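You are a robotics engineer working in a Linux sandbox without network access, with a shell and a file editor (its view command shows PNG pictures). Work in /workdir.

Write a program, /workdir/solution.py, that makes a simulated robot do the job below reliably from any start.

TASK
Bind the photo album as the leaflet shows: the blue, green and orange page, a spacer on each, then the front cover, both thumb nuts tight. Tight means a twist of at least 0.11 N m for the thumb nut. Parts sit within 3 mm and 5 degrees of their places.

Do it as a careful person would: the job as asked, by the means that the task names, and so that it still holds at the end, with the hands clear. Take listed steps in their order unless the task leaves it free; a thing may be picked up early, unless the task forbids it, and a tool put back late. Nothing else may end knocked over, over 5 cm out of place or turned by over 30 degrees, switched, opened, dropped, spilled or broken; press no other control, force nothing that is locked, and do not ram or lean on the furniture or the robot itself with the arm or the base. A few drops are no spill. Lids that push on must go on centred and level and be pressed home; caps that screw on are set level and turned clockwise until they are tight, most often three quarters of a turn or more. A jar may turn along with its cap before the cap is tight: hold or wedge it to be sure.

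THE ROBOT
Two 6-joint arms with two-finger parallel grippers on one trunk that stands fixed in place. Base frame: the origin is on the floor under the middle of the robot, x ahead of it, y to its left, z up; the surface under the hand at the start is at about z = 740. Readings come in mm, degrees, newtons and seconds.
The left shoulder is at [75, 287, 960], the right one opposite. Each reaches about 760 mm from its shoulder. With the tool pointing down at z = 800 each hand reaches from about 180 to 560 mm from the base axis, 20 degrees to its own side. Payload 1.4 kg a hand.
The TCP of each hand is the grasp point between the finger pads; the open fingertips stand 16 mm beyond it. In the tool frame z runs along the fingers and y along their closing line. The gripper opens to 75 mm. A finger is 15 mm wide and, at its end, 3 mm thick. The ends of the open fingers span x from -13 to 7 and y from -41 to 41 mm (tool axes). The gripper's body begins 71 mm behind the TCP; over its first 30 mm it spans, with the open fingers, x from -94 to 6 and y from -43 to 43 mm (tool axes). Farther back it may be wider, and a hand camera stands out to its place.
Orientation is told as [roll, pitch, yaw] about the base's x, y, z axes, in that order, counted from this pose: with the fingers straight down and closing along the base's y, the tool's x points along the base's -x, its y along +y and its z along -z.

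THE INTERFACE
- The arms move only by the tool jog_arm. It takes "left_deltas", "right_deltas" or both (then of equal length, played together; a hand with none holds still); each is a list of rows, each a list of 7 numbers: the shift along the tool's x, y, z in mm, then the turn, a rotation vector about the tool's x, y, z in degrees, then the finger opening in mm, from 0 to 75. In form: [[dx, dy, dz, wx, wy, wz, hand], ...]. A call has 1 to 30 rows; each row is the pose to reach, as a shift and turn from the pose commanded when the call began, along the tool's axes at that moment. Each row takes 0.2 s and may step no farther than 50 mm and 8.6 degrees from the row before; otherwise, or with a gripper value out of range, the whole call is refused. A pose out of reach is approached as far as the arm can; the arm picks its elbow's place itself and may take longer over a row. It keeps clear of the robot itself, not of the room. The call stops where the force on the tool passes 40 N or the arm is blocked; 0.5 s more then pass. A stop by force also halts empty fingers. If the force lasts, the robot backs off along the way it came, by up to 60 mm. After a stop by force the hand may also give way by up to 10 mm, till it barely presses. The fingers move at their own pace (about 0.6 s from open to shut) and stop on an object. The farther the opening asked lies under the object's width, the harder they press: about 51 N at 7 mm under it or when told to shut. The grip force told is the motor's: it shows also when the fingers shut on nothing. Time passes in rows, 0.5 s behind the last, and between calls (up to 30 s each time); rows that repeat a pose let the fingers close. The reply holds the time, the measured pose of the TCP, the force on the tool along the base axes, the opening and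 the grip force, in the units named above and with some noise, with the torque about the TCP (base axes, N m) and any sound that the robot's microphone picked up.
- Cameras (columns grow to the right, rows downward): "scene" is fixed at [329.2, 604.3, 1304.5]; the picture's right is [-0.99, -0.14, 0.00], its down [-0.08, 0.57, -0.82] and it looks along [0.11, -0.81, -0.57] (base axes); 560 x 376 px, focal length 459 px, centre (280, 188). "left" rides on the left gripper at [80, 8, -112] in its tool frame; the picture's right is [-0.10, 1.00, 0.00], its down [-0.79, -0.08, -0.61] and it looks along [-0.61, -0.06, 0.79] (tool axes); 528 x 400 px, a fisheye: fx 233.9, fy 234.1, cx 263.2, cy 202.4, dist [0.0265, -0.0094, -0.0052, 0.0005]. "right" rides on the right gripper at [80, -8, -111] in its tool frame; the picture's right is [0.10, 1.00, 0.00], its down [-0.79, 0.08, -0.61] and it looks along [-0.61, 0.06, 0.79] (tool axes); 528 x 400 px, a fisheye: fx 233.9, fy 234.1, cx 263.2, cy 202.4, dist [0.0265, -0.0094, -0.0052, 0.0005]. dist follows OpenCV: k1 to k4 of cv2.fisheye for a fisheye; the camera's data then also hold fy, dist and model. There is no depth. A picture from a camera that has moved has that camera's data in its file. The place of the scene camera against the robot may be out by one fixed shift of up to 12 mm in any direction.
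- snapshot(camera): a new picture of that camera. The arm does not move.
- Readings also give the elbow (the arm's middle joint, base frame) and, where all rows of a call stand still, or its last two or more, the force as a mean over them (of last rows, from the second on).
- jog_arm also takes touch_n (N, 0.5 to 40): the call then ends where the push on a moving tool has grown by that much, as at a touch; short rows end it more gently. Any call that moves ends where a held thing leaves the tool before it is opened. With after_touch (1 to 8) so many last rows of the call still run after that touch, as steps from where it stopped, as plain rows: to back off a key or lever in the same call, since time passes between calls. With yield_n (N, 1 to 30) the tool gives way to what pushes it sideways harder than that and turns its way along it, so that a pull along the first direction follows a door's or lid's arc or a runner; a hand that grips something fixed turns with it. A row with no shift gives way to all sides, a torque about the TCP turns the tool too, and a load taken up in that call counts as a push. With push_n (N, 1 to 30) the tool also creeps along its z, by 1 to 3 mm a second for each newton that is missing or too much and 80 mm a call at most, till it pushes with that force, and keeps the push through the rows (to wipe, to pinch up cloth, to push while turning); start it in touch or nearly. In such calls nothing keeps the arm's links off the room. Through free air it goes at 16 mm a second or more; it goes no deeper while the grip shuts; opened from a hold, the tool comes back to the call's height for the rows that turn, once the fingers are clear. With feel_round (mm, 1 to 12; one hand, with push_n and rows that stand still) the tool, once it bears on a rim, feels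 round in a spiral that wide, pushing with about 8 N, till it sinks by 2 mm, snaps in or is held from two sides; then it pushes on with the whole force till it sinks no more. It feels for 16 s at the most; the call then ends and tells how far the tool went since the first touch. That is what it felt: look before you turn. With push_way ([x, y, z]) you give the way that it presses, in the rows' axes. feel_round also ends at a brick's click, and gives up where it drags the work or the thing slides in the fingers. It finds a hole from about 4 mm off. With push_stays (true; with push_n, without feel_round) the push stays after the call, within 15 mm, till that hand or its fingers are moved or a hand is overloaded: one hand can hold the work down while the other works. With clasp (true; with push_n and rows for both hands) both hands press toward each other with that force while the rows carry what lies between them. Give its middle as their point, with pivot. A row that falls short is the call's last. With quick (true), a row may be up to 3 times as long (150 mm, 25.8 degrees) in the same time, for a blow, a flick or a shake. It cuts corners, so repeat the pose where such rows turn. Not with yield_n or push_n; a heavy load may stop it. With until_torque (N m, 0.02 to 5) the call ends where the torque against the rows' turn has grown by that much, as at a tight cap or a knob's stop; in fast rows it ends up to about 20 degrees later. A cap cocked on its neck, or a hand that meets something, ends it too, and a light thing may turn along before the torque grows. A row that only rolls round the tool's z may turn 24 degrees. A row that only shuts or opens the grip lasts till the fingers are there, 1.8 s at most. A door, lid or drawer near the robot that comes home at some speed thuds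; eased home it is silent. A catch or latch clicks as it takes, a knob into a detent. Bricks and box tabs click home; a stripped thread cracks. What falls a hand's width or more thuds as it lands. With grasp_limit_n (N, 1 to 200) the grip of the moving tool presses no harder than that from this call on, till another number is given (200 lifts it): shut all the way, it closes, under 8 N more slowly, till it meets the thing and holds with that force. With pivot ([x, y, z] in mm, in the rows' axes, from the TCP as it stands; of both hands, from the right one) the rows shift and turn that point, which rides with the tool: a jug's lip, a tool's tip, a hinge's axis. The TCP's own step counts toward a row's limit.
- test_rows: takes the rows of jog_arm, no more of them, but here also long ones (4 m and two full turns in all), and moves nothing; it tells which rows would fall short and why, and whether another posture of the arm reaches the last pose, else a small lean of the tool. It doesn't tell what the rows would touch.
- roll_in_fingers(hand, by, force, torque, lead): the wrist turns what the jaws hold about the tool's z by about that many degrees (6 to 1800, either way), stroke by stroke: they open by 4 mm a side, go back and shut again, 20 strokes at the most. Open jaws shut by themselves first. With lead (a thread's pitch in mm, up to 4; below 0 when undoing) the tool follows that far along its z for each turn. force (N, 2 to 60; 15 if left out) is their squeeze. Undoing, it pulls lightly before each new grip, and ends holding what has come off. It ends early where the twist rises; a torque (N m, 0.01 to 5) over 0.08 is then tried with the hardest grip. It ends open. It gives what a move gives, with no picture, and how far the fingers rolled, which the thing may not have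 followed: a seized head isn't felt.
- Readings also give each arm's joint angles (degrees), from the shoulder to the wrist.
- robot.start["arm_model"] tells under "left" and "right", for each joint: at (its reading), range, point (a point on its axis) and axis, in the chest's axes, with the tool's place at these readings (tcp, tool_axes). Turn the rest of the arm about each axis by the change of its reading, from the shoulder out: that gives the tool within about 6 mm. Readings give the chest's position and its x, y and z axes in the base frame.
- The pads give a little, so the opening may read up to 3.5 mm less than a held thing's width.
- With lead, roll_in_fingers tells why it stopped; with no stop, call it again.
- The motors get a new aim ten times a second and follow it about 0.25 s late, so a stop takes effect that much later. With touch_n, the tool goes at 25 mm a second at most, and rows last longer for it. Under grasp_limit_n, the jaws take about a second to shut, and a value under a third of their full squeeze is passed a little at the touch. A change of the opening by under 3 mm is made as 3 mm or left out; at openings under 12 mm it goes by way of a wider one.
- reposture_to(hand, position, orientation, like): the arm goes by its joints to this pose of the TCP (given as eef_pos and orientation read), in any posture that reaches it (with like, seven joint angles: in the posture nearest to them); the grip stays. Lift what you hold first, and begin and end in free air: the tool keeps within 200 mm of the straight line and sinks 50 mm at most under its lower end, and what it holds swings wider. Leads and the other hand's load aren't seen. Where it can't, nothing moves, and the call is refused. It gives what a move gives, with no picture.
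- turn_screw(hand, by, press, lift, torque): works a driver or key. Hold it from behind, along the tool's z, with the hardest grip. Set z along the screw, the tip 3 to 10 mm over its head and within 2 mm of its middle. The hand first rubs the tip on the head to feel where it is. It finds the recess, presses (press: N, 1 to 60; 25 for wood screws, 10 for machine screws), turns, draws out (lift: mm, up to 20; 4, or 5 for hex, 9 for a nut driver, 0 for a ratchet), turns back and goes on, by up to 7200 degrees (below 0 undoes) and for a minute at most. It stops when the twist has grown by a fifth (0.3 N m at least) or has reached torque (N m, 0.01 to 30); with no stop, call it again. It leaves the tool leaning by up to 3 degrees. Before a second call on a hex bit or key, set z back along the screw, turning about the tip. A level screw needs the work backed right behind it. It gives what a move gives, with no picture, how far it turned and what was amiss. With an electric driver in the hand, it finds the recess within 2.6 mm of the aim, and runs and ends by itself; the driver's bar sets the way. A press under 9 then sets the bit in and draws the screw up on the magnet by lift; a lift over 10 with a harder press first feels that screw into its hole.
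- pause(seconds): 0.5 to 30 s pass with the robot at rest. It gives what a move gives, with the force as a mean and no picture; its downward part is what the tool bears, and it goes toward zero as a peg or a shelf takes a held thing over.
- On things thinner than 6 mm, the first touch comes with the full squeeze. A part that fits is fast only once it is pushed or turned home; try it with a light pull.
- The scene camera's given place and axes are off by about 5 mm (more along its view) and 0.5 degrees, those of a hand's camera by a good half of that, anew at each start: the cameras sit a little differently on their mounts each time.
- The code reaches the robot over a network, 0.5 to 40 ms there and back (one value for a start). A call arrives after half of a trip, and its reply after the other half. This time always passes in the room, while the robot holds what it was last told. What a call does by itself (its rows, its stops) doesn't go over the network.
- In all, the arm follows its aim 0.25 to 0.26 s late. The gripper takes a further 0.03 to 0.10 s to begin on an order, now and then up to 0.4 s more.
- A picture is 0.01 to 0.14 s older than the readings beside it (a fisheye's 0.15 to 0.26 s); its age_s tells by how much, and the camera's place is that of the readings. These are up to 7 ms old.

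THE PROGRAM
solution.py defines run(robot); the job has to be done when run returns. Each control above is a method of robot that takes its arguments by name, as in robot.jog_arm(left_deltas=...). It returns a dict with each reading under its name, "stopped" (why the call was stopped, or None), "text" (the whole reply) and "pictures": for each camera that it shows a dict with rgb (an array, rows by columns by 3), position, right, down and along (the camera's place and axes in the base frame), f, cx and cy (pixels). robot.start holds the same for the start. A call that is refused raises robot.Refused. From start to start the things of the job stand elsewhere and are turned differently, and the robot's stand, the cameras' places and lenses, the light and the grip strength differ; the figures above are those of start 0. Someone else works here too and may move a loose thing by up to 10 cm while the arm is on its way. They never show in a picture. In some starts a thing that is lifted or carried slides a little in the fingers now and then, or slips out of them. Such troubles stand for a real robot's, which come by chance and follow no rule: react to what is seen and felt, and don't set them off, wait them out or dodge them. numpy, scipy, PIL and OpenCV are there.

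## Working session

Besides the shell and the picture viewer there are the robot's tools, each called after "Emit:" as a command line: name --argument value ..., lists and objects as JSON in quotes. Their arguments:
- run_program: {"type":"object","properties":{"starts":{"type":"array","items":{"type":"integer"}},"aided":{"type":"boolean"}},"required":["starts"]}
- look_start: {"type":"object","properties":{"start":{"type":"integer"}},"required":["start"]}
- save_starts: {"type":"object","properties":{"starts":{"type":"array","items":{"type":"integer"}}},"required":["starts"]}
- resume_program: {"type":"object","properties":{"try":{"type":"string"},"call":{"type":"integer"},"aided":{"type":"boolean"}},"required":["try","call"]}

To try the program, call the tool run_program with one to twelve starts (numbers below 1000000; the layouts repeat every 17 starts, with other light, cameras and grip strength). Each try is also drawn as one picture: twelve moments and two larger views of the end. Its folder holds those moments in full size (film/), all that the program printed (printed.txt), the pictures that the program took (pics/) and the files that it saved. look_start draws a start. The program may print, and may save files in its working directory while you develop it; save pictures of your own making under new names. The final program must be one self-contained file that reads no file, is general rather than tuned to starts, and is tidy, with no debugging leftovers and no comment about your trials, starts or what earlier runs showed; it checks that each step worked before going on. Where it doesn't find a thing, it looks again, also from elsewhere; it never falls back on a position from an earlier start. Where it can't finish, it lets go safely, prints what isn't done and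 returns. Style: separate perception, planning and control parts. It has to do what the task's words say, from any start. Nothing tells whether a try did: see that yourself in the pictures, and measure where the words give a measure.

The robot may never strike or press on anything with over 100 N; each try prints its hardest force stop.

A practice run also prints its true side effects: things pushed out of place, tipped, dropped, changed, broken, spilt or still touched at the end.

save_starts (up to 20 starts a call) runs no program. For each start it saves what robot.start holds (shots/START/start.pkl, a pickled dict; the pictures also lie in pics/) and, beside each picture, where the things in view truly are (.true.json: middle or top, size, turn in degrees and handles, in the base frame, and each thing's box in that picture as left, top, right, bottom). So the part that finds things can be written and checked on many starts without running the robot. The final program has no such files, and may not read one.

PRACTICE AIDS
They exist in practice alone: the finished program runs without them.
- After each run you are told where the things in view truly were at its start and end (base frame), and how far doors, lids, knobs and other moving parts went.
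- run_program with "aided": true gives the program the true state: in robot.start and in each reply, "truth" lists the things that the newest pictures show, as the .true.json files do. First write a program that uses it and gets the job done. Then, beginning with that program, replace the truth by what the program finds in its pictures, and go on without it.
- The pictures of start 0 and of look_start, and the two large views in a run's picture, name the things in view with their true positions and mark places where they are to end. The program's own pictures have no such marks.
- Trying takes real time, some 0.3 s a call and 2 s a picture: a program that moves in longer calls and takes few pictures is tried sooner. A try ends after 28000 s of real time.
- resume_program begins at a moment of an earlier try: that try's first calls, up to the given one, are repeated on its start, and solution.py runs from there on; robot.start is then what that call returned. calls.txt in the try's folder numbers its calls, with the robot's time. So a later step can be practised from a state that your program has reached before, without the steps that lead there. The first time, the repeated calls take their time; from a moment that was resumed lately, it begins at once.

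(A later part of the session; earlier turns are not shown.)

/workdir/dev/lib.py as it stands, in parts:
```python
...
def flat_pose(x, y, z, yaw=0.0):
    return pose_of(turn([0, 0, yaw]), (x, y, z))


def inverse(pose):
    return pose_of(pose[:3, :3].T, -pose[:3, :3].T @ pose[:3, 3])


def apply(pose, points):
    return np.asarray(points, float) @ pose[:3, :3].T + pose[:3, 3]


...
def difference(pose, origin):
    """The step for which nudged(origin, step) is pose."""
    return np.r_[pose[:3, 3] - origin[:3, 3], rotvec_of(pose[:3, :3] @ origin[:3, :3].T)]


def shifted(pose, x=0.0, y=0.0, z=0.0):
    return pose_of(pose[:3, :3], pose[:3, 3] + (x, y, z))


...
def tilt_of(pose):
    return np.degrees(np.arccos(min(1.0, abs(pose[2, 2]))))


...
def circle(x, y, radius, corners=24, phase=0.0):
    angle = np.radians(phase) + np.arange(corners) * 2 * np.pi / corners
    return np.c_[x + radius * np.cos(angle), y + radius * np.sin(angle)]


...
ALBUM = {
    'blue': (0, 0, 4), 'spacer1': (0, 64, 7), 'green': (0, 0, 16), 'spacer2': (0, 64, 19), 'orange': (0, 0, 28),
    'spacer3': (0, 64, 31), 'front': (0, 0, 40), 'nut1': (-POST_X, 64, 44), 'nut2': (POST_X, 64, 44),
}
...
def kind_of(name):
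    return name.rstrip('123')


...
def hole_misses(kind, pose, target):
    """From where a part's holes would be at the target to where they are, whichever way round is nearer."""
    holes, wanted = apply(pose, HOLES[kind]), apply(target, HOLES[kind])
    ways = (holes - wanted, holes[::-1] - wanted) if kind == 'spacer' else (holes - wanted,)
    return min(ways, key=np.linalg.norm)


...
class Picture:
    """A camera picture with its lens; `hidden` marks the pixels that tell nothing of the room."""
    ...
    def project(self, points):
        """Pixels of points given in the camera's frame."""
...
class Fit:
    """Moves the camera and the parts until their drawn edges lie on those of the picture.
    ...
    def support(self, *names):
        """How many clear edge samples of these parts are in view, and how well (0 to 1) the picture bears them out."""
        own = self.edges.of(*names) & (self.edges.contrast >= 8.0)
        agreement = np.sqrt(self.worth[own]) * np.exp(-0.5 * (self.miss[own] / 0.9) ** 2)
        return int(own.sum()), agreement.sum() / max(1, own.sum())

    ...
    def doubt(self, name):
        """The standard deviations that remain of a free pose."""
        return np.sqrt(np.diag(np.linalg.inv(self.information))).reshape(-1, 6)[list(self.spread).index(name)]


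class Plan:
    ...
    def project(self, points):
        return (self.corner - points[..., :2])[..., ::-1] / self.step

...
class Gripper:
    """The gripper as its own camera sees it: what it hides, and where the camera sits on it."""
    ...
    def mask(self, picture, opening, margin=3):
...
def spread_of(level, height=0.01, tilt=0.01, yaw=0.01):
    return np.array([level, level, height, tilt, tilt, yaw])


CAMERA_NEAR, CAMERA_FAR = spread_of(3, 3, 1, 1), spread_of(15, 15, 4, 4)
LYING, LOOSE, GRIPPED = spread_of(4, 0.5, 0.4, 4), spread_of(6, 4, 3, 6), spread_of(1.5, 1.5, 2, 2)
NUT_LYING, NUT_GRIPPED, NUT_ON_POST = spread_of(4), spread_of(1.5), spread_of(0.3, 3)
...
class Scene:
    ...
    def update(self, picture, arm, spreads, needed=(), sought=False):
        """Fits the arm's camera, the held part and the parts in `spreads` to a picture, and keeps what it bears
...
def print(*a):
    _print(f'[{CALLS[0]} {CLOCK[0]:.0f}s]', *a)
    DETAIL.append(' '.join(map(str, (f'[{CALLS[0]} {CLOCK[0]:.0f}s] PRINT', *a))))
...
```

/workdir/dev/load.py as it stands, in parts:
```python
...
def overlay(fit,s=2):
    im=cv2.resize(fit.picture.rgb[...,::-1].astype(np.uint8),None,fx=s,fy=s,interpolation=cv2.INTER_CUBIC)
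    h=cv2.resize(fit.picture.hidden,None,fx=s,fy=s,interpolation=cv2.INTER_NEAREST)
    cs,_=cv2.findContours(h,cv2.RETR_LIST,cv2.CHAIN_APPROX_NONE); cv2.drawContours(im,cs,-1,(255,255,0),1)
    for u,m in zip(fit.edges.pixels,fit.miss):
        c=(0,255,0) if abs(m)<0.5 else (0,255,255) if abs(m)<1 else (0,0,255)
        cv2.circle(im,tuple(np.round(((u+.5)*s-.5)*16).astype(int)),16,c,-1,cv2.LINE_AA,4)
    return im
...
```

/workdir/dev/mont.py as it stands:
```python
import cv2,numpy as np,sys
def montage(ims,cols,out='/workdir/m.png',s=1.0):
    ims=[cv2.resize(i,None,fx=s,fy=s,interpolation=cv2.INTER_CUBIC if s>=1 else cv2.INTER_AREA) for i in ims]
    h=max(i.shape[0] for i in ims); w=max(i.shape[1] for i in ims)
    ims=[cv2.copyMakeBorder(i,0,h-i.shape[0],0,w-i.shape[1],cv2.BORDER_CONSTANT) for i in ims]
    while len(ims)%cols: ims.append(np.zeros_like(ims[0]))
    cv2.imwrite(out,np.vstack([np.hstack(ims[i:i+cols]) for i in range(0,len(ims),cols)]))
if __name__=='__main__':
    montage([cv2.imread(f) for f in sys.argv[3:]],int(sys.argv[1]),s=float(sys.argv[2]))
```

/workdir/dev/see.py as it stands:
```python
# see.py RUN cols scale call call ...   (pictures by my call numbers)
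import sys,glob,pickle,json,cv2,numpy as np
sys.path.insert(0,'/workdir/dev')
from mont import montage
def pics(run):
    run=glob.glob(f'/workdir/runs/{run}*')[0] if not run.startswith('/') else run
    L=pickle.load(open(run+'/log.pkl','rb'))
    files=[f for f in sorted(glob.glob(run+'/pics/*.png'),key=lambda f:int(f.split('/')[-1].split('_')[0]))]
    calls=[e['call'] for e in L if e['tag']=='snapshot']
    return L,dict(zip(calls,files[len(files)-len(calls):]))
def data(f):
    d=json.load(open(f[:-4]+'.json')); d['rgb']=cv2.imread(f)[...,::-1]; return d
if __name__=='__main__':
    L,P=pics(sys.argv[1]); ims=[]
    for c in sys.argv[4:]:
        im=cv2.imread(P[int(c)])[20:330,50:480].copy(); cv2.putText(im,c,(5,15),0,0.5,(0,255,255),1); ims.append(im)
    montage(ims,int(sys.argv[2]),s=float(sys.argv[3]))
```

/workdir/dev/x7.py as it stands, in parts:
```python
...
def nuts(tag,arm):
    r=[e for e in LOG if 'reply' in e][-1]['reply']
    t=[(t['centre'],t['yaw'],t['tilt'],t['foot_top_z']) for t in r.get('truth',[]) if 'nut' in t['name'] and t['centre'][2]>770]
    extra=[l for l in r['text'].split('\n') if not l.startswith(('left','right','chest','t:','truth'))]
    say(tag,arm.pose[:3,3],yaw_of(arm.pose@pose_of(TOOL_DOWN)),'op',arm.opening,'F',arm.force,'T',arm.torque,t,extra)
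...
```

```bash
cd /workdir/runs; ls -d 014*; ls 014_start105 | head -30; grep -n "===== put on front" 014_start105/detail.txt | head -2; awk '/===== put on front/{c++} c==1' 014_start105/detail.txt | cut -c1-220 | head -90
```

```text
014_start102
014_start105
014_start109
014_start110
calls.txt
detail.txt
film
film.png
log.pkl
pics
printed.txt
solution.py
state0.pkl
state106.pkl
state11.pkl
state143.pkl
state166.pkl
state22.pkl
state254.pkl
state55.pkl
state80.pkl
258:[254 509s] ===== put on front
318:[316 651s] ===== put on front
[254 509s] ===== put on front
[257 519s]   look r cam [-0.8 -0.   0.2  0.4 -0.2 -0.1] room 1420 0.61
[257 519s]   candidate front [ 571.98 -102.5   755.51] 0.84 0.63 [182.     0.56   0.96   0.89]
[257 519s]   candidate front [419.5   86.16 787.65] -0.36 4.32 [237.     0.27   0.84   0.7 ]
[257 519s]   candidate front [ 571.81 -102.52  755.67] 0.78 0.72 [176.     0.55   0.96   0.9 ]
[257 519s]   candidate front [ 565.33 -102.81  755.6 ] -178.06 5.03 [192.     0.28   0.96   0.71]
[257 519s]   candidate front [ 573.36 -102.47  754.46] 0.7 0.62 [174.     0.55   0.96   0.89]
[257 519s] found front [ 571.98 -102.5   755.51] 0.84 0.63 moved [ 0.31 -0.31 -0.49  0.53  0.35 -0.27]
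[257 519s] carry right 4.47 direct [420.21  83.3  789.  ] 0.12 lean 28.0 heading 0.55 0.12
[259 528s]   look r cam [0.4 0.9 1.  0.1 0.3 0.5] room 544 0.66 | front [-0.2  0.2  0.5 -0.2 -0.1  0.5] [241.     0.62   0.97   0.88] 
[259 528s] grasp miss [0.9  2.58 1.09 0.39 0.36 0.3 ]
[261 532s]   look r cam [ 0.  -0.3  0.4 -0.  -0.   0.1] room 481 0.65 | front [ 0.1  0.2  0.  -0.2  0.  -0. ] [215.     0.6    0.96   0.85] 
[261 532s] grasp miss [-0.19  0.41  0.42  0.36 -0.08  0.02]
[262 534s] closed 36.5
[263 534s]   look r cam [ 0.1  0.1  0.1 -0.   0.1 -0. ] room 472 0.65 | front [ 0.2 -0.2  0.1 -0.1  0.1 -0.1] [208.     0.59   0.96   0.87] 
[266 543s]   look r cam [-2.   1.  -1.  -1.1 -0.1 -0.5] room 896 0.5 | front [-0.2 -0.   0.1  0.1 -0.   0. ] [208.     0.58   0.96   0.87] 
[268 547s]   look r cam [ 0.3 -0.1  0.3 -0.1  0.1  0.1] room 860 0.5 | front [-0.   0.  -0.   0.1  0.1  0.1] [208.     0.57   0.96   0.86] 
[268 547s] holes [-0.75 -1.06  2.07 -0.76 -0.67  1.69] slid [ 0.15  0.02 -0.18 -0.18  0.02 -0.01]
[270 552s]   look r cam [ 0.3  0.5  0.2  0.1 -0.  -0. ] room 882 0.5 | front [ 0.2  0.1 -0.1  0.1  0.   0. ] [209.     0.57   0.96   0.86] 
[270 552s] holes [-0.92  0.47  1.99 -0.92  0.33  1.87] slid [ 0.08  0.1   0.01 -0.25  0.03  0.  ]
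[272 556s]   look r cam [-0.1 -0.2 -0.2 -0.1 -0.   0. ] room 870 0.5 | front [ 0.1 -0.  -0.  -0.  -0.  -0. ] [209.     0.57   0.96   0.86] 
[272 556s] holes [-1.48 -0.32  1.79 -1.48 -0.11  1.85] slid [ 0.04  0.06  0.04 -0.23 -0.01  0.  ]
[274 561s]   look r cam [-0.  -0.6 -0.1  0.  -0.1 -0. ] room 856 0.5 | front [ 0.1  0.1 -0.1  0.1  0.  -0. ] [208.     0.57   0.96   0.86] 
[274 561s] holes [-0.35 -0.64  1.88 -0.35 -0.63  1.76] slid [-0.04  0.15  0.2  -0.26 -0.    0.07]
[276 565s]   look r cam [ 0.2  0.4  0.2 -0.   0.1 -0. ] room 858 0.49 | front [ 0.1  0.1 -0.1 -0.  -0.1 -0. ] [211.     0.57   0.96   0.85] 
[276 565s] holes [ 0.78 -0.32  1.69  0.78 -0.42  1.86] slid [-0.12  0.21  0.34 -0.21 -0.06  0.09]
[278 568s]   look r cam [ 0.1 -0.3  0.2  0.  -0.  -0. ] room 855 0.48 | front [ 0. -0.  0. -0. -0. -0.] [211.     0.57   0.96   0.85] 
[278 568s] in [ 1.15  0.09  1.63  1.15 -0.05  1.63]
[280 574s]   look r cam [ 1.3 -0.8 -0.2  0.2 -0.1 -0.3] room 821 0.49 | front [-0.1  0.  -0.   0.1  0.3  0. ] [210.     0.57   0.96   0.83] 
[280 574s] in after wiggle [4.66 1.95 1.88 4.65 1.77 2.29]
[282 578s]   look r cam [-1.5  1.  -0.2 -0.1  0.   0.3] room 877 0.5 | front [ 0. -0.  0.  0. -0. -0.] [211.     0.56   0.96   0.86] 
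[282 578s] holes [-1.56  1.16  2.08 -1.56  1.25  1.98] slid [-0.11  0.18  0.3  -0.28  0.15  0.15]
[284 583s]   look r cam [-0.1 -0.2  0.1 -0.1  0.   0. ] room 855 0.5 | front [-0.  0. -0. -0.  0. -0.] [209.     0.56   0.96   0.86] 
[284 583s] holes [-0.52  0.41  1.79 -0.52  0.25  1.76] slid [-0.09  0.22  0.32 -0.25  0.17  0.13]
[286 586s]   look r cam [ 0.2 -0.   0.1  0.1 -0.  -0. ] room 844 0.49 | front [ 0.1  0.  -0.   0.   0.  -0. ] [210.     0.56   0.96   0.85] 
[286 586s] in [1.5  1.63 1.66 1.5  1.47 1.55]
[288 592s]   look r cam [ 0.2 -0.6 -0.6  0.   0.1 -0.3] room 837 0.49 | front [-0.1 -0.   0.1 -0.   0.1 -0. ] [209.     0.57   0.96   0.84] 
[288 592s] in after wiggle [3.44 0.72 1.92 3.44 0.32 1.96]
[290 596s]   look r cam [-0.4  0.4  0.4 -0.1 -0.   0.4] room 844 0.5 | front [-0.1  0.  -0.   0.1  0.   0.1] [212.     0.56   0.96   0.85] 
[290 596s] holes [ 0.14 -0.35  1.95  0.14  0.04  1.79] slid [-0.09  0.19  0.29 -0.33  0.28  0.11]
[292 599s]   look r cam [ 0.5 -0.5 -0.   0.  -0.  -0.1] room 844 0.5 | front [ 0.1  0.   0.  -0.1 -0.  -0.1] [211.     0.57   0.96   0.85] 
[292 599s] in [ 0.4  -0.21  1.61  0.4   0.2   1.55]
[294 605s]   look r cam [-0.7  0.9  0.  -0.   0.1 -0.4] room 837 0.49 | front [ 0.   0.1 -0.   0.   0.1 -0.1] [212.     0.57   0.96   0.84] 
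[294 605s] in after wiggle [2.65 2.11 1.89 2.65 1.81 2.17]
[296 609s]   look r cam [ 0.4 -0.6  0.5  0.  -0.3  0.6] room 849 0.5 | front [-0.1 -0.   0.  -0.   0.   0. ] [208.     0.57   0.96   0.84] 
[296 609s] holes [0.21 0.75 2.99 0.2  1.57 3.17] slid [-0.15  0.25  0.29 -0.18  0.36  0.19]
[298 614s]   look r cam [-0.2  0.6 -0.6  0.   0.3 -0.2] room 878 0.5 | front [ 0.1  0.  -0.1 -0.  -0.1  0.1] [209.     0.56   0.96   0.86] 
[298 614s] holes [-1.89  0.11  2.02 -1.89  0.08  1.79] slid [-0.18  0.28  0.38 -0.21  0.24  0.1 ]
[300 618s]   look r cam [ 0.3 -0.7  0.3 -0.  -0.   0. ] room 846 0.49 | front [-0.  -0.   0.  -0.   0.  -0.1] [209.     0.57   0.96   0.85] 
[300 618s] holes [ 0.05 -1.91  2.42  0.05 -1.86  2.27] slid [-0.18  0.27  0.36 -0.13  0.27  0.18]
[302 622s]   look r cam [-0.3 -0.1  0.2  0.   0.1  0.1] room 874 0.5 | front [-0.1 -0.   0.   0.1  0.1  0. ] [208.     0.57   0.96   0.86] 
[302 622s] holes [-1.27 -0.1   1.91 -1.27 -0.26  1.94] slid [-0.13  0.26  0.31 -0.19  0.36  0.19]
[304 627s]   look r cam [-0.1  0.3 -0.7 -0.  -0.  -0. ] room 854 0.49 | front [-0.1 -0.1  0.1  0.  -0.   0.1] [210.     0.57   0.96   0.85] 
[304 627s] holes [-0.77 -0.38  1.94 -0.77 -0.15  1.8 ] slid [-0.11  0.19  0.2  -0.23  0.33  0.16]
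[306 629s]   look r cam [ 0.6 -0.4  0.6  0.   0.   0. ] room 859 0.49 | front [-0.1 -0.   0.   0.   0.1  0.1] [211.     0.56   0.96   0.85] 
[306 629s] in [-0.75 -0.32  1.89 -0.75  0.16  1.72]
[308 635s]   look r cam [ 1.2 -0.7  0.1  0.1 -0.  -0.4] room 824 0.5 | front [-0.1 -0.   0.1 -0.1  0.2 -0.1] [211.     0.59   0.96   0.83] 
[308 635s] in after wiggle [3.75 2.07 2.05 3.75 1.81 2.63]
[308 635s] PRINT Trying to put on front: front does not go on
[315 650s]   look r cam [-0.4  1.  -0.1  1.   0.   0.5] room 595 0.67 | front [-1.   3.4 -0.   0.1 -0.1  0.5] [287.     0.61   0.97   0.9 ] 
```

```bash
cd /workdir/dev; cat > ana.py <<'E'
from load import *
from see import pics,data
def truth_at(L,i):
    for e in L[i::-1]:
        if 'reply' in e and 'truth' in e['reply']: return e['reply']['truth']
def true_pose(t):
    h=t['size'][2]
    return flat_pose(t['centre'][0],t['centre'][1],t['foot_top_z'][0],t['yaw']+90)
WORD={'blue':'page','green':'page','orange':'page','front':'front','spacer':'spacer','nut':'nut','back':'back','board':'board'}
def errors(L,i,name):
    e=L[i]; T=truth_at(L,i); b=[t for t in T if 'board' in t['name']]
    if not b: return None
    B=true_pose(b[0]); B[2,3]=749
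    est=B@inverse(e['poses']['board'])@e['poses'][name]
    c=[true_pose(t) for t in T if WORD[kind_of(name)] in t['name']]
    if not c: return None
    c=min(c,key=lambda p:np.linalg.norm((p-est)[:3,3]))
    return difference(est,c)
def refit(L,P,call,levels=Fit.FINE,which=-1):
    e=[e for e in L if e['tag']=='look' and e['call']==call][which]
    pic=Picture(data(P[call])); Gripper(e['mount']).mask(pic,e['opening'])
    spread={'camera':CAMERA_NEAR}
    if e['held']: spread[e['held']]=NUT_GRIPPED if 'nut' in e['held'] else GRIPPED
    return e,pic,Fit(pic,e['camera'],e['poses'],spread,levels,held=e['held'])
def show(run,calls,cols=2,s=2,crop=None):
    L,P=pics(run); ims=[]
    for c in calls:
        e,pic,f=refit(L,P,c); im=overlay(f,s)
        if crop: im=im[crop[1]*s:crop[3]*s,crop[0]*s:crop[2]*s].copy()
        cv2.putText(im,str(c),(5,15),0,0.5,(0,255,255),1); ims.append(im)
    montage(ims,cols)
E
cat > t21.py <<'E'
from ana import *
for run in sys.argv[1:]:
    L=pickle.load(open(glob.glob(f'/workdir/runs/{run}*')[0]+'/log.pkl','rb')); rows={}
    for i,e in enumerate(L):
        if e['tag']=='look' and e['held'] and e['poses'][e['held']][2,3]>795:
            d=errors(L,i,e['held']); b=errors(L,i,'back')
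            if d is not None and b is not None and np.abs(d[:3]).max()<8: rows.setdefault((e['held'],e['side'][0],round(tilt_of(e['pose'])/7)*7),[]).append(np.r_[d[:3],b[:2],e['room'][1],e['stats'][e['held']][1]])
    for k,v in rows.items(): print(run,k,len(v),np.mean(v,0),np.std(v,0)[:3])
E
python t21.py 014_start102 014_start105 014_start109 014_start110; python -c "
from ana import *
show('014_start105',[272],1,2)"
```

```text
[0 0s] 014_start102 ('blue', 'r', 21) 8 [-0.12 -0.19  0.34 -0.06 -0.29  0.56  0.59] [0.32 0.26 0.33]
[0 0s] 014_start102 ('spacer1', 'r', 7) 3 [-0.05 -0.02 -0.5   0.17 -0.08  0.59  0.72] [0.29 0.32 0.28]
[0 0s] 014_start102 ('green', 'l', 21) 4 [-0.01  0.33  0.15  0.74 -0.32  0.62  0.61] [0.21 0.18 0.39]
[0 0s] 014_start102 ('spacer2', 'r', 7) 7 [-0.07  0.09 -0.34  0.8  -1.21  0.59  0.74] [0.31 0.23 0.51]
[0 0s] 014_start102 ('orange', 'l', 14) 7 [ 0.    0.11  1.03  0.95 -0.21  0.66  0.66] [0.45 0.24 0.41]
[0 0s] 014_start102 ('spacer3', 'r', 7) 7 [ 0.19 -0.18 -0.12  0.92 -0.21  0.62  0.73] [0.28 0.16 0.5 ]
[0 0s] 014_start102 ('front', 'r', 21) 7 [-0.07 -0.15  1.13  0.92 -0.2   0.6   0.61] [0.24 0.1  0.31]
[0 0s] 014_start102 ('nut1', 'r', 7) 5 [ 0.44  0.77  0.09  0.94 -0.21  0.61  0.6 ] [0.3  0.37 0.25]
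[0 0s] 014_start102 ('nut2', 'r', 14) 6 [-0.08  0.37 -0.07  1.86 -0.21  0.63  0.64] [0.14 0.34 0.33]
[0 0s] 014_start105 ('blue', 'l', 21) 7 [-0.2  -0.92  0.28 -0.12 -0.64  0.57  0.71] [0.31 0.35 0.47]
[0 0s] 014_start105 ('spacer1', 'l', 14) 5 [ 0.12 -0.62 -0.22 -0.48 -0.99  0.58  0.61] [0.3  0.15 0.23]
[0 0s] 014_start105 ('green', 'l', 14) 5 [-0.03 -0.37  0.2  -0.23 -1.34  0.59  0.67] [0.27 0.18 0.31]
[0 0s] 014_start105 ('spacer2', 'l', 14) 5 [ 0.33 -0.1  -0.89  0.19 -1.4   0.55  0.54] [0.34 0.25 0.45]
[0 0s] 014_start105 ('orange', 'l', 0) 4 [-0.08  0.38  0.53  0.21 -1.44  0.57  0.71] [0.29 0.4  0.24]
[0 0s] 014_start105 ('spacer3', 'l', 14) 4 [ 0.17  0.46 -0.06  0.17 -1.45  0.55  0.53] [0.37 0.21 0.1 ]
[0 0s] 014_start105 ('spacer3', 'l', 0) 8 [ 2.42 -0.6  -1.87  0.46 -1.56  0.6   0.51] [0.48 0.29 0.76]
[0 0s] 014_start105 ('front', 'r', 28) 220 [-0.59  1.54  2.72  0.59 -2.48  0.49  0.57] [0.38 0.75 0.65]
[0 0s] 014_start109 ('blue', 'l', 21) 6 [-0.19  0.04  0.2  -0.22  0.04  0.61  0.66] [0.11 0.2  0.32]
[0 0s] 014_start109 ('spacer1', 'l', 7) 4 [-0.74 -0.1   0.02 -0.18 -0.05  0.65  0.6 ] [0.15 0.33 0.37]
[0 0s] 014_start109 ('green', 'l', 14) 3 [ 0.19  0.38  0.4   0.09 -0.    0.67  0.66] [0.15 0.23 0.71]
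[0 0s] 014_start109 ('spacer2', 'l', 14) 3 [ 0.02  0.2   0.42  0.33 -1.01  0.63  0.61] [0.21 0.46 0.07]
[0 0s] 014_start109 ('orange', 'l', 0) 5 [-0.13  0.26  0.62  0.82 -0.8   0.64  0.73] [0.29 0.27 0.21]
[0 0s] 014_start109 ('spacer3', 'l', 28) 4 [ 0.46  0.25 -0.22  0.54  0.16  0.59  0.55] [0.27 0.52 0.31]
[0 0s] 014_start109 ('front', 'r', 35) 52 [-0.13  0.42  1.11  1.92  0.07  0.53  0.53] [0.32 0.39 0.47]
[0 0s] 014_start109 ('nut1', 'l', 0) 76 [-0.17  0.38  0.22  1.9   0.21  0.68  0.51] [0.62 0.5  0.42]
[0 0s] 014_start109 ('nut2', 'l', 7) 19 [-0.16  0.2   0.33  2.9   0.2   0.68  0.55] [0.31 0.37 0.32]
[0 0s] 014_start109 ('nut2', 'l', 0) 15 [ 0.65 -0.88  0.75  2.9   0.22  0.7   0.32] [0.7  0.77 0.24]
[0 0s] 014_start110 ('blue', 'l', 14) 4 [-0.16 -0.43  0.48 -0.22 -0.13  0.58  0.72] [0.24 0.27 0.39]
[0 0s] 014_start110 ('spacer1', 'l', 7) 4 [-0.14  0.08 -0.06 -0.47  0.01  0.6   0.67] [0.18 0.3  0.14]
[0 0s] 014_start110 ('green', 'l', 7) 3 [ 0.07 -0.12  0.05 -0.56 -0.09  0.61  0.65] [0.2  0.22 0.34]
[0 0s] 014_start110 ('spacer2', 'l', 14) 7 [-0.16 -0.1  -0.21 -0.66 -0.41  0.57  0.64] [0.31 0.24 0.28]
[0 0s] 014_start110 ('orange', 'l', 0) 3 [ 0.1  -0.02  1.03 -0.45 -0.54  0.63  0.69] [0.27 0.18 0.25]
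[0 0s] 014_start110 ('spacer3', 'l', 0) 4 [ 0.19  0.47 -0.59 -0.39 -0.55  0.58  0.56] [0.29 0.29 0.3 ]
```

View /workdir/m.png

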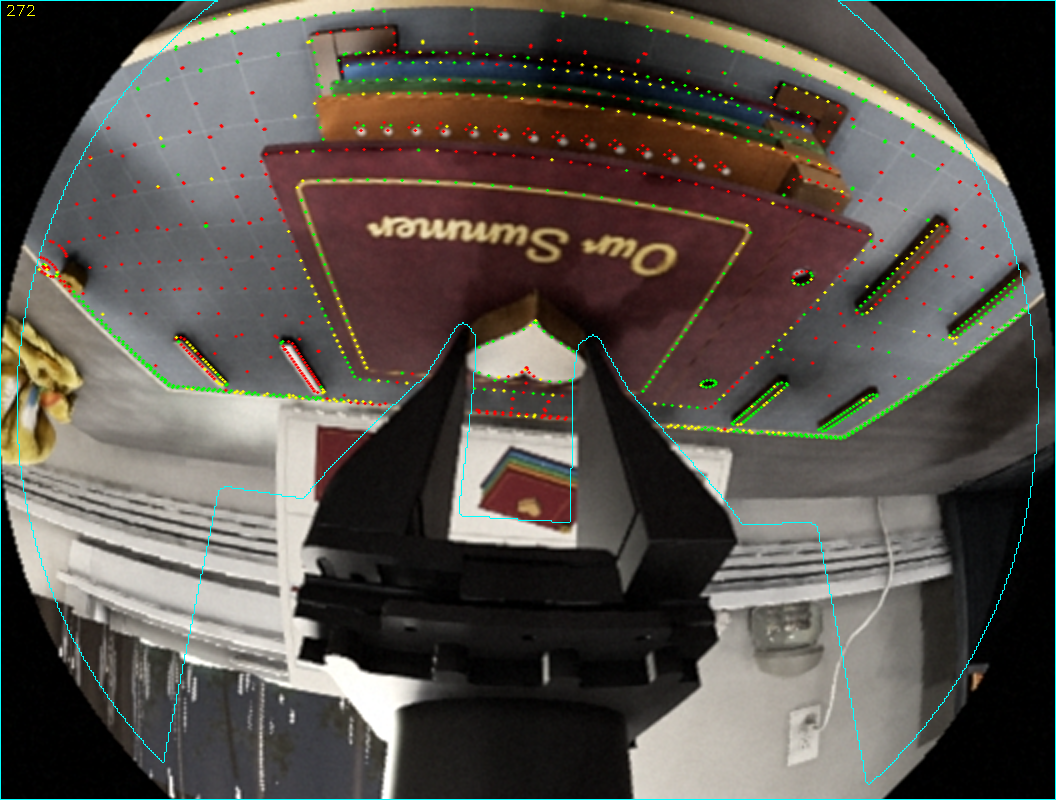

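```bash
cd /workdir/dev; cat > t22.py <<'E'
from ana import *
L,P=pics('014_start105')
for c in (257,272,278,292):
    e=[e for e in L if e['tag']=='look' and e['call']==c][-1]
    pic=Picture(data(P[c])); Gripper(e['mount']).mask(pic,e['opening'])
    B=e['poses']['board']; nom=lambda n: B@flat_pose(-70,10,0)@(flat_pose(*ALBUM[n]) if n in ALBUM else np.eye(4))
    stack=['back','blue','spacer1','green','spacer2','orange','spacer3']
    print(c,'logged',*[f'\n    {n} {difference(e["poses"][n],nom(n))}' for n in stack] if c==272 else '')
    for label,sp in(('nominal fixed',None),('free .7',spread_of(.7,yaw=.7)),('free z',spread_of(.7,.5,.5,.7))):
        poses=dict(e['poses']); poses.update({n:nom(n) for n in stack})
        spread={'camera':CAMERA_NEAR}
        if e['held']: spread[e['held']]=GRIPPED
        if sp is not None: spread.update({n:sp for n in stack})
        f=Fit(pic,e['camera'],poses,spread,Fit.MEDIUM,held=e['held'])
        print(' ',label,'cam',difference(f.camera,e['camera']),'room',f.support(*[n for n in poses if n!='front'])[1].round(2),'holes',hole_misses('front',f.poses['front'],shifted(nom('front'),z=12)).ravel() if e['held'] else '', 'back',difference(f.poses['back'],nom('back'))[[0,1,5]],'or',difference(f.poses['orange'],nom('orange')))
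    i=L.index(e) if False else [k for k,x in enumerate(L) if x is e][0]
    print('  truth',[(t['name'][-6:],t['centre'],t['yaw'],t['tilt'],t['foot_top_z']) for t in truth_at(L,i) if any(w in t['name'] for w in('front','back','board')) or (c==272 and t['centre'][2]>757 and t['centre'][0]<430)])
E
python t22.py; cd ../runs; grep -n "placed" -B1 014_start105/detail.txt | cut -c1-200
```

```text
[0 0s] 257 logged
[0 0s]   nominal fixed cam [ 0.79  0.66  1.23 -0.05  0.23 -0.07] room 0.58 holes  back [0. 0. 0.] or [0. 0. 0. 0. 0. 0.]
[0 0s]   free .7 cam [ 0.38  0.67  1.11 -0.07  0.14 -0.03] room 0.63 holes  back [-0.15  0.02 -0.02] or [-0.97 -0.24 -0.    0.    0.   -0.5 ]
[0 0s]   free z cam [ 0.37  0.64  1.08 -0.06  0.14 -0.03] room 0.63 holes  back [-0.12  0.07 -0.05] or [-0.91 -0.06 -0.31  0.06  0.09 -0.52]
[0 0s]   truth [(' cover', [562.0, -110.0, 763.0], -90.0, 0, [756.0, 771.0]), (' cover', [414.0, 80.0, 775.0], -90.0, 0, [749.0, 801.0]), (' board', [484.0, 70.0, 748.0], -90.0, 0, [740.0, 756.0])]
[0 0s] 272 logged 
    back [ 0.87 -1.64 -0.21  0.01 -0.03 -1.06] 
    blue [-0.01 -0.72 -0.15  0.02  0.39 -0.03] 
    spacer1 [ 0.89 -0.52 -1.04  0.09  0.22 -0.37] 
    green [ 0.6  -0.62 -0.77  0.45  0.33 -0.37] 
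    spacer2 [ 1.17 -0.09 -0.08  0.29  0.28 -0.85] 
    orange [-1.12 -0.96 -0.76  0.06  0.04 -0.61] 
    spacer3 [ 0.74 -0.47 -0.82  0.1  -0.16 -0.92]
[0 0s]   nominal fixed cam [-0.06 -1.09  0.    0.07 -0.01  0.01] room 0.5 holes [ 0.37 -2.38  1.99  0.39 -3.35  2.  ] back [0. 0. 0.] or [0. 0. 0. 0. 0. 0.]
[0 0s]   free .7 cam [-0.09  0.1  -0.39  0.02 -0.07  0.  ] room 0.52 holes [ 0.45 -1.28  1.63  0.46 -2.26  1.71] back [ 1.05  0.02 -0.4 ] or [-1.52  0.2  -0.   -0.   -0.   -0.42]
[0 0s]   free z cam [-0.12  0.32 -0.47  0.01 -0.08  0.  ] room 0.52 holes [ 0.44 -1.06  1.55  0.45 -2.04  1.65] back [ 0.88  0.02 -0.32] or [-1.3   0.13 -0.31  0.03 -0.33 -0.38]
[0 0s]   truth [('m page', [414.0, 79.0, 759.0], -90.0, 0, [753.0, 765.0]), ('spacer', [415.0, 143.0, 760.0], -90.0, 0, [756.0, 765.0]), ('m page', [415.0, 79.0, 771.0], -90.0, 0, [765.0, 776.0]), ('spacer', [415.0, 143.0, 772.0], -90.0, 0, [768.0, 777.0]), ('m page', [413.0, 79.0, 782.0], -90.0, 0, [776.0, 789.0]), ('spacer', [415.0, 144.0, 784.0], -91.0, 0, [780.0, 789.0]), (' cover', [414.0, 77.0, 808.0], -91.0, 0, [800.0, 817.0]), (' cover', [414.0, 80.0, 775.0], -90.0, 0, [749.0, 801.0]), (' board', [484.0, 70.0, 748.0], -90.0, 0, [740.0, 756.0])]
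[0 0s] 278 logged
[0 0s]   nominal fixed cam [-0.03 -1.32 -0.42  0.09 -0.09  0.08] room 0.5 holes [ 3.36 -2.09  1.51  3.37 -3.26  1.59] back [0. 0. 0.] or [0. 0. 0. 0. 0. 0.]
[0 0s]   free .7 cam [-0.02  0.59 -0.26 -0.01 -0.03 -0.03] room 0.5 holes [ 3.33 -0.53  1.54  3.34 -1.79  1.52] back [ 1.02  0.01 -0.49] or [-1.54  0.38 -0.    0.   -0.   -0.52]
[0 0s]   free z cam [-0.11  0.81 -0.38 -0.02 -0.06 -0.04] room 0.49 holes [ 3.36 -0.34  1.4   3.37 -1.62  1.44] back [ 0.89 -0.   -0.5 ] or [-1.29  0.31 -0.38  0.09 -0.37 -0.42]
[0 0s]   truth [(' cover', [416.0, 76.0, 808.0], -91.0, 1, [799.0, 816.0]), (' cover', [414.0, 80.0, 775.0], -90.0, 0, [749.0, 801.0]), (' board', [484.0, 70.0, 748.0], -90.0, 0, [740.0, 756.0])]
[0 0s] 292 logged
[0 0s]   nominal fixed cam [-0.07 -1.07 -0.28  0.07 -0.07  0.06] room 0.5 holes [ 2.7  -2.17  1.52  2.71 -2.89  1.52] back [0. 0. 0.] or [0. 0. 0. 0. 0. 0.]
[0 0s]   free .7 cam [-0.14  0.46 -0.53  0.01 -0.09 -0.03] room 0.51 holes [ 2.77 -0.86  1.23  2.78 -1.66  1.24] back [ 1.04  0.02 -0.45] or [-1.62  0.22 -0.    0.   -0.   -0.56]
[0 0s]   free z cam [-0.18  0.64 -0.53 -0.01 -0.09 -0.03] room 0.51 holes [ 2.75 -0.7   1.22  2.76 -1.53  1.23] back [ 0.91  0.01 -0.47] or [-1.32  0.13 -0.32  0.08 -0.33 -0.52]
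[0 0s]   truth [(' cover', [416.0, 77.0, 808.0], -91.0, 1, [800.0, 816.0]), (' cover', [414.0, 80.0, 775.0], -91.0, 0, [749.0, 801.0]), (' board', [484.0, 70.0, 748.0], -90.0, 0, [740.0, 756.0])]
41-[55 101s]   look l cam [ 0.2 -0.9 -0.3  0.1  0.1  0.3] room 1791 0.59 | blue [ 0.3  0.4 -1.3  0.2  0.3  0.2] [293.     0.68   0.94   0.93] 
42:[55 101s] placed [ 0.24  0.41  0.1   0.24  0.34 -0.34]
--
66-[80 149s]   look l cam [ 0.4  1.1 -0.8  0.  -0.   0.1] room 1942 0.59 | spacer1 [-0.3 -0.6 -0.1  0.2  0.1 -0.6] [87.    0.65  0.95  0.92] 
67:[80 149s] placed [ 1.1   0.91 -0.92  1.11  0.61 -1.17]
--
92-[106 201s]   look l cam [ 0.1  0.1 -0.2 -0.  -0.1  0.1] room 1680 0.59 | green [ 0.3  0.3 -1.8  0.6  0.3  0.1] [281.     0.64   0.92   0.92] 
93:[106 201s] placed [ 0.33  1.   -0.07  0.33  1.06 -0.45]
--
135-[143 285s]   look l cam [-0.3 -0.1 -0.5  0.   0.1  0.1] room 1696 0.58 | spacer2 [-0.1  0.  -0.1  0.  -0.  -0.3] [93.    0.63  0.95  0.89] 
136:[143 285s] placed [ 0.1   1.25  0.08  0.1   1.24 -0.24]
--
158-[166 330s]   look l cam [ 0.6 -1.2 -1.4 -0.1 -0.   0.2] room 1135 0.62 | orange [ 0.  -1.1 -1.3 -0.2 -0.4  0.1] [278.     0.72   0.97   0.9 ] 
159:[166 330s] placed [-0.91  1.44 -0.7  -0.91  1.66 -0.74]
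```

```bash
cd /workdir/dev; cat > t23.py <<'E'
from ana import *
L,P=pics('014_start105')
c=272
e=[e for e in L if e['tag']=='look' and e['call']==c][-1]
pic=Picture(data(P[c])); Gripper(e['mount']).mask(pic,e['opening'])
B=e['poses']['board']; nom=lambda n: B@flat_pose(-70,10,0)@(flat_pose(*ALBUM[n]) if n in ALBUM else np.eye(4))
stack=['back','blue','spacer1','green','spacer2','orange','spacer3']
poses=dict(e['poses']); poses.update({n:nom(n) for n in stack}); 
spread={'camera':CAMERA_NEAR,'front':GRIPPED}; spread.update({n:spread_of(1.5,.5,.5,1) for n in stack})
f=Fit(pic,e['camera'],poses,spread,Fit.MEDIUM+Fit.MEDIUM,held='front')
print(difference(f.camera,e['camera']),f.doubt('camera'),f.doubt('front'))
for n in poses: print(n,f.support(n),difference(f.poses[n],poses[n]))
d=f.edges.drawing.rgb[...,::-1].astype(np.uint8); p=pic.rgb[...,::-1].astype(np.uint8)
z=lambda im:cv2.resize(im[0:230,10:520],None,fx=3,fy=3,interpolation=cv2.INTER_CUBIC)
cv2.imwrite('/workdir/m.png',np.vstack([z(p),z(d)]))
E
python t23.py
```

```text
[0 0s] [-0.15  0.   -0.39  0.02 -0.08 -0.  ] [0.18 0.45 0.39 0.05 0.09 0.06] [0.29 0.19 0.2  0.27 0.25 0.26]
[0 0s] board (618, np.float64(0.5740601999626623)) [0. 0. 0. 0. 0. 0.]
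[0 0s] back (39, np.float64(0.6276009752604074)) [ 1.26  0.19  0.07  0.01  0.08 -0.05]
[0 0s] blue (32, np.float64(0.6284692160368217)) [-0.57  0.16 -0.04  0.03 -0.04 -0.24]
[0 0s] green (32, np.float64(0.3400157794735171)) [-0.33  0.37 -0.04  0.02 -0.04 -0.1 ]
[0 0s] orange (96, np.float64(0.377378090343456)) [-1.79 -0.06 -0.08  0.03 -0.1  -0.33]
[0 0s] front (209, np.float64(0.5671837736386236)) [ 0.12  0.08 -0.31  0.04 -0.16 -0.04]
[0 0s] spacer1 (5, np.float64(0.10223210261825608)) [ 0.13  0.    0.01 -0.    0.01  0.  ]
[0 0s] spacer2 (0, np.float64(0.0)) [ 0.  0.  0. -0.  0. -0.]
[0 0s] spacer3 (10, np.float64(0.2483491139585799)) [ 0.55 -0.09  0.03  0.    0.04  0.02]
[0 0s] nut1 (0, np.float64(0.0)) [0. 0. 0. 0. 0. 0.]
[0 0s] nut2 (36, np.float64(0.2007543834831943)) [0. 0. 0. 0. 0. 0.]
```

View /workdir/m.png

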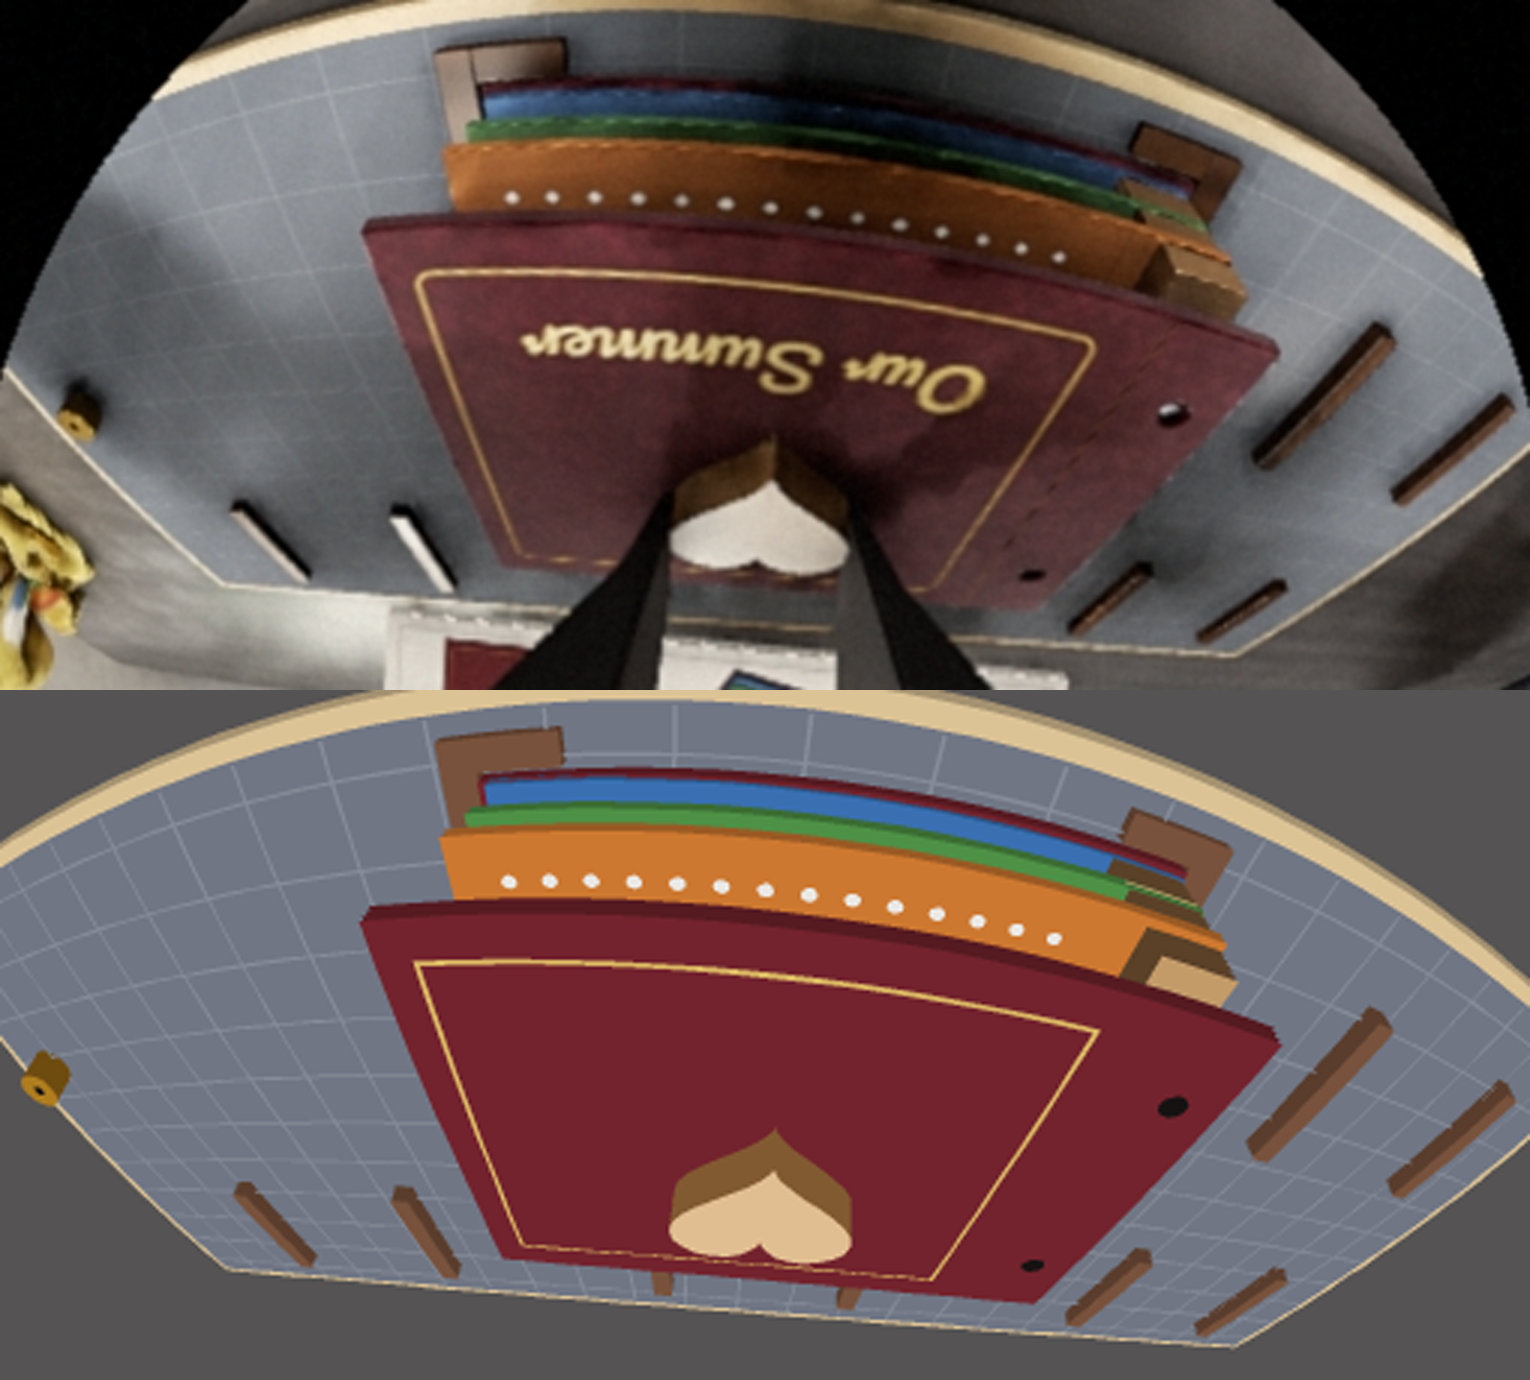

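```bash
cd /workdir/dev; cat > t24.py <<'E'
from ana import *
ims=[]
for run in ('014_start102','014_start105','014_start109'):
    L,P=pics(run)
    looks=[e for e in L if e['tag']=='look' and not e['held'] and e['needed'] and e['poses'][e['needed'][0]][2,3]>752.5 and e['pose'][2,3]>835 and np.linalg.norm((e['poses'][e['needed'][0]]-e['poses']['back'])[:2,3])<80]
    looks=[looks[k] for k in np.linspace(0,min(len(looks)-1,7),4).round().astype(int)]
    for e in looks:
        pic=Picture(data(P[e['call']])); u=pic.project(apply(inverse(e['camera'])@e['poses']['back'],[(0,64,40)]))[0].round().astype(int)
        im=cv2.getRectSubPix(pic.rgb[...,::-1].astype(np.uint8),(96,130),(float(u[0]),float(u[1]-10)))
        im=cv2.resize(im,None,fx=4,fy=4,interpolation=cv2.INTER_CUBIC)
        for x in(-33,33):
            p=pic.project(apply(inverse(e['camera'])@e['poses']['back'],[(x,64,52)]))[0]
            q=((p-(u[0]-47.5,u[1]-10-64.5))+.5)*4-.5; cv2.circle(im,tuple(q.round().astype(int)),2,(255,0,255),-1)
        cv2.putText(im,f"{e['call']} {e['needed'][0]}",(5,15),0,0.5,(0,255,255),1); ims.append(im)
montage(ims,4)
E
python t24.py; awk '/===== put on front/{c++} c==2' ../runs/014_start110/detail.txt | cut -c1-220 | head -30
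```

```text
[195 385s] ===== put on front
[195 385s] carry right 2.8 direct [368.7   75.43 789.  ] 1.96 lean 14.0 heading -58.17 1.96
[198 388s]   look r cam [ 0.9 -2.1  1.2  0.2 -0.1 -0.2] room 1077 0.64 | front [-0.  -0.  -0.1 -0.1 -0.2 -0.1] [273.     0.67   0.98   0.94] 
[198 388s] grasp miss [   3.69   -0.37   52.42    5.41   -7.73 -162.22]
[200 392s]   look r cam [-0.2 -0.9 -0.4 -0.2  0.1 -0. ] room 1047 0.63 | front [-0.   0.  -0.1 -0.  -0.   0.1] [271.     0.67   0.98   0.94] 
[200 392s] grasp miss [  -4.8     9.55   33.47    4.08   -5.48 -164.88]
[202 397s]   look r cam [ 0.2  0.3  0.2 -0.1 -0.1  0.1] room 1023 0.6 | front [-0.   0.  -0.  -0.1  0.   0. ] [275.     0.66   0.98   0.94] 
[202 397s] grasp miss [ -10.44   23.1    18.92    3.91   -3.75 -167.78]
[204 401s]   look r cam [ 0.1 -0.1  0.1 -0.   0.  -0. ] room 1010 0.6 | front [ 0.  -0.   0.1 -0.  -0.  -0. ] [289.     0.63   0.98   0.94] 
[204 401s] grasp miss [ -18.     37.49    8.48    3.35   -1.72 -170.99]
[204 401s] PRINT Trying to put on front: the fingers do not get round front
```

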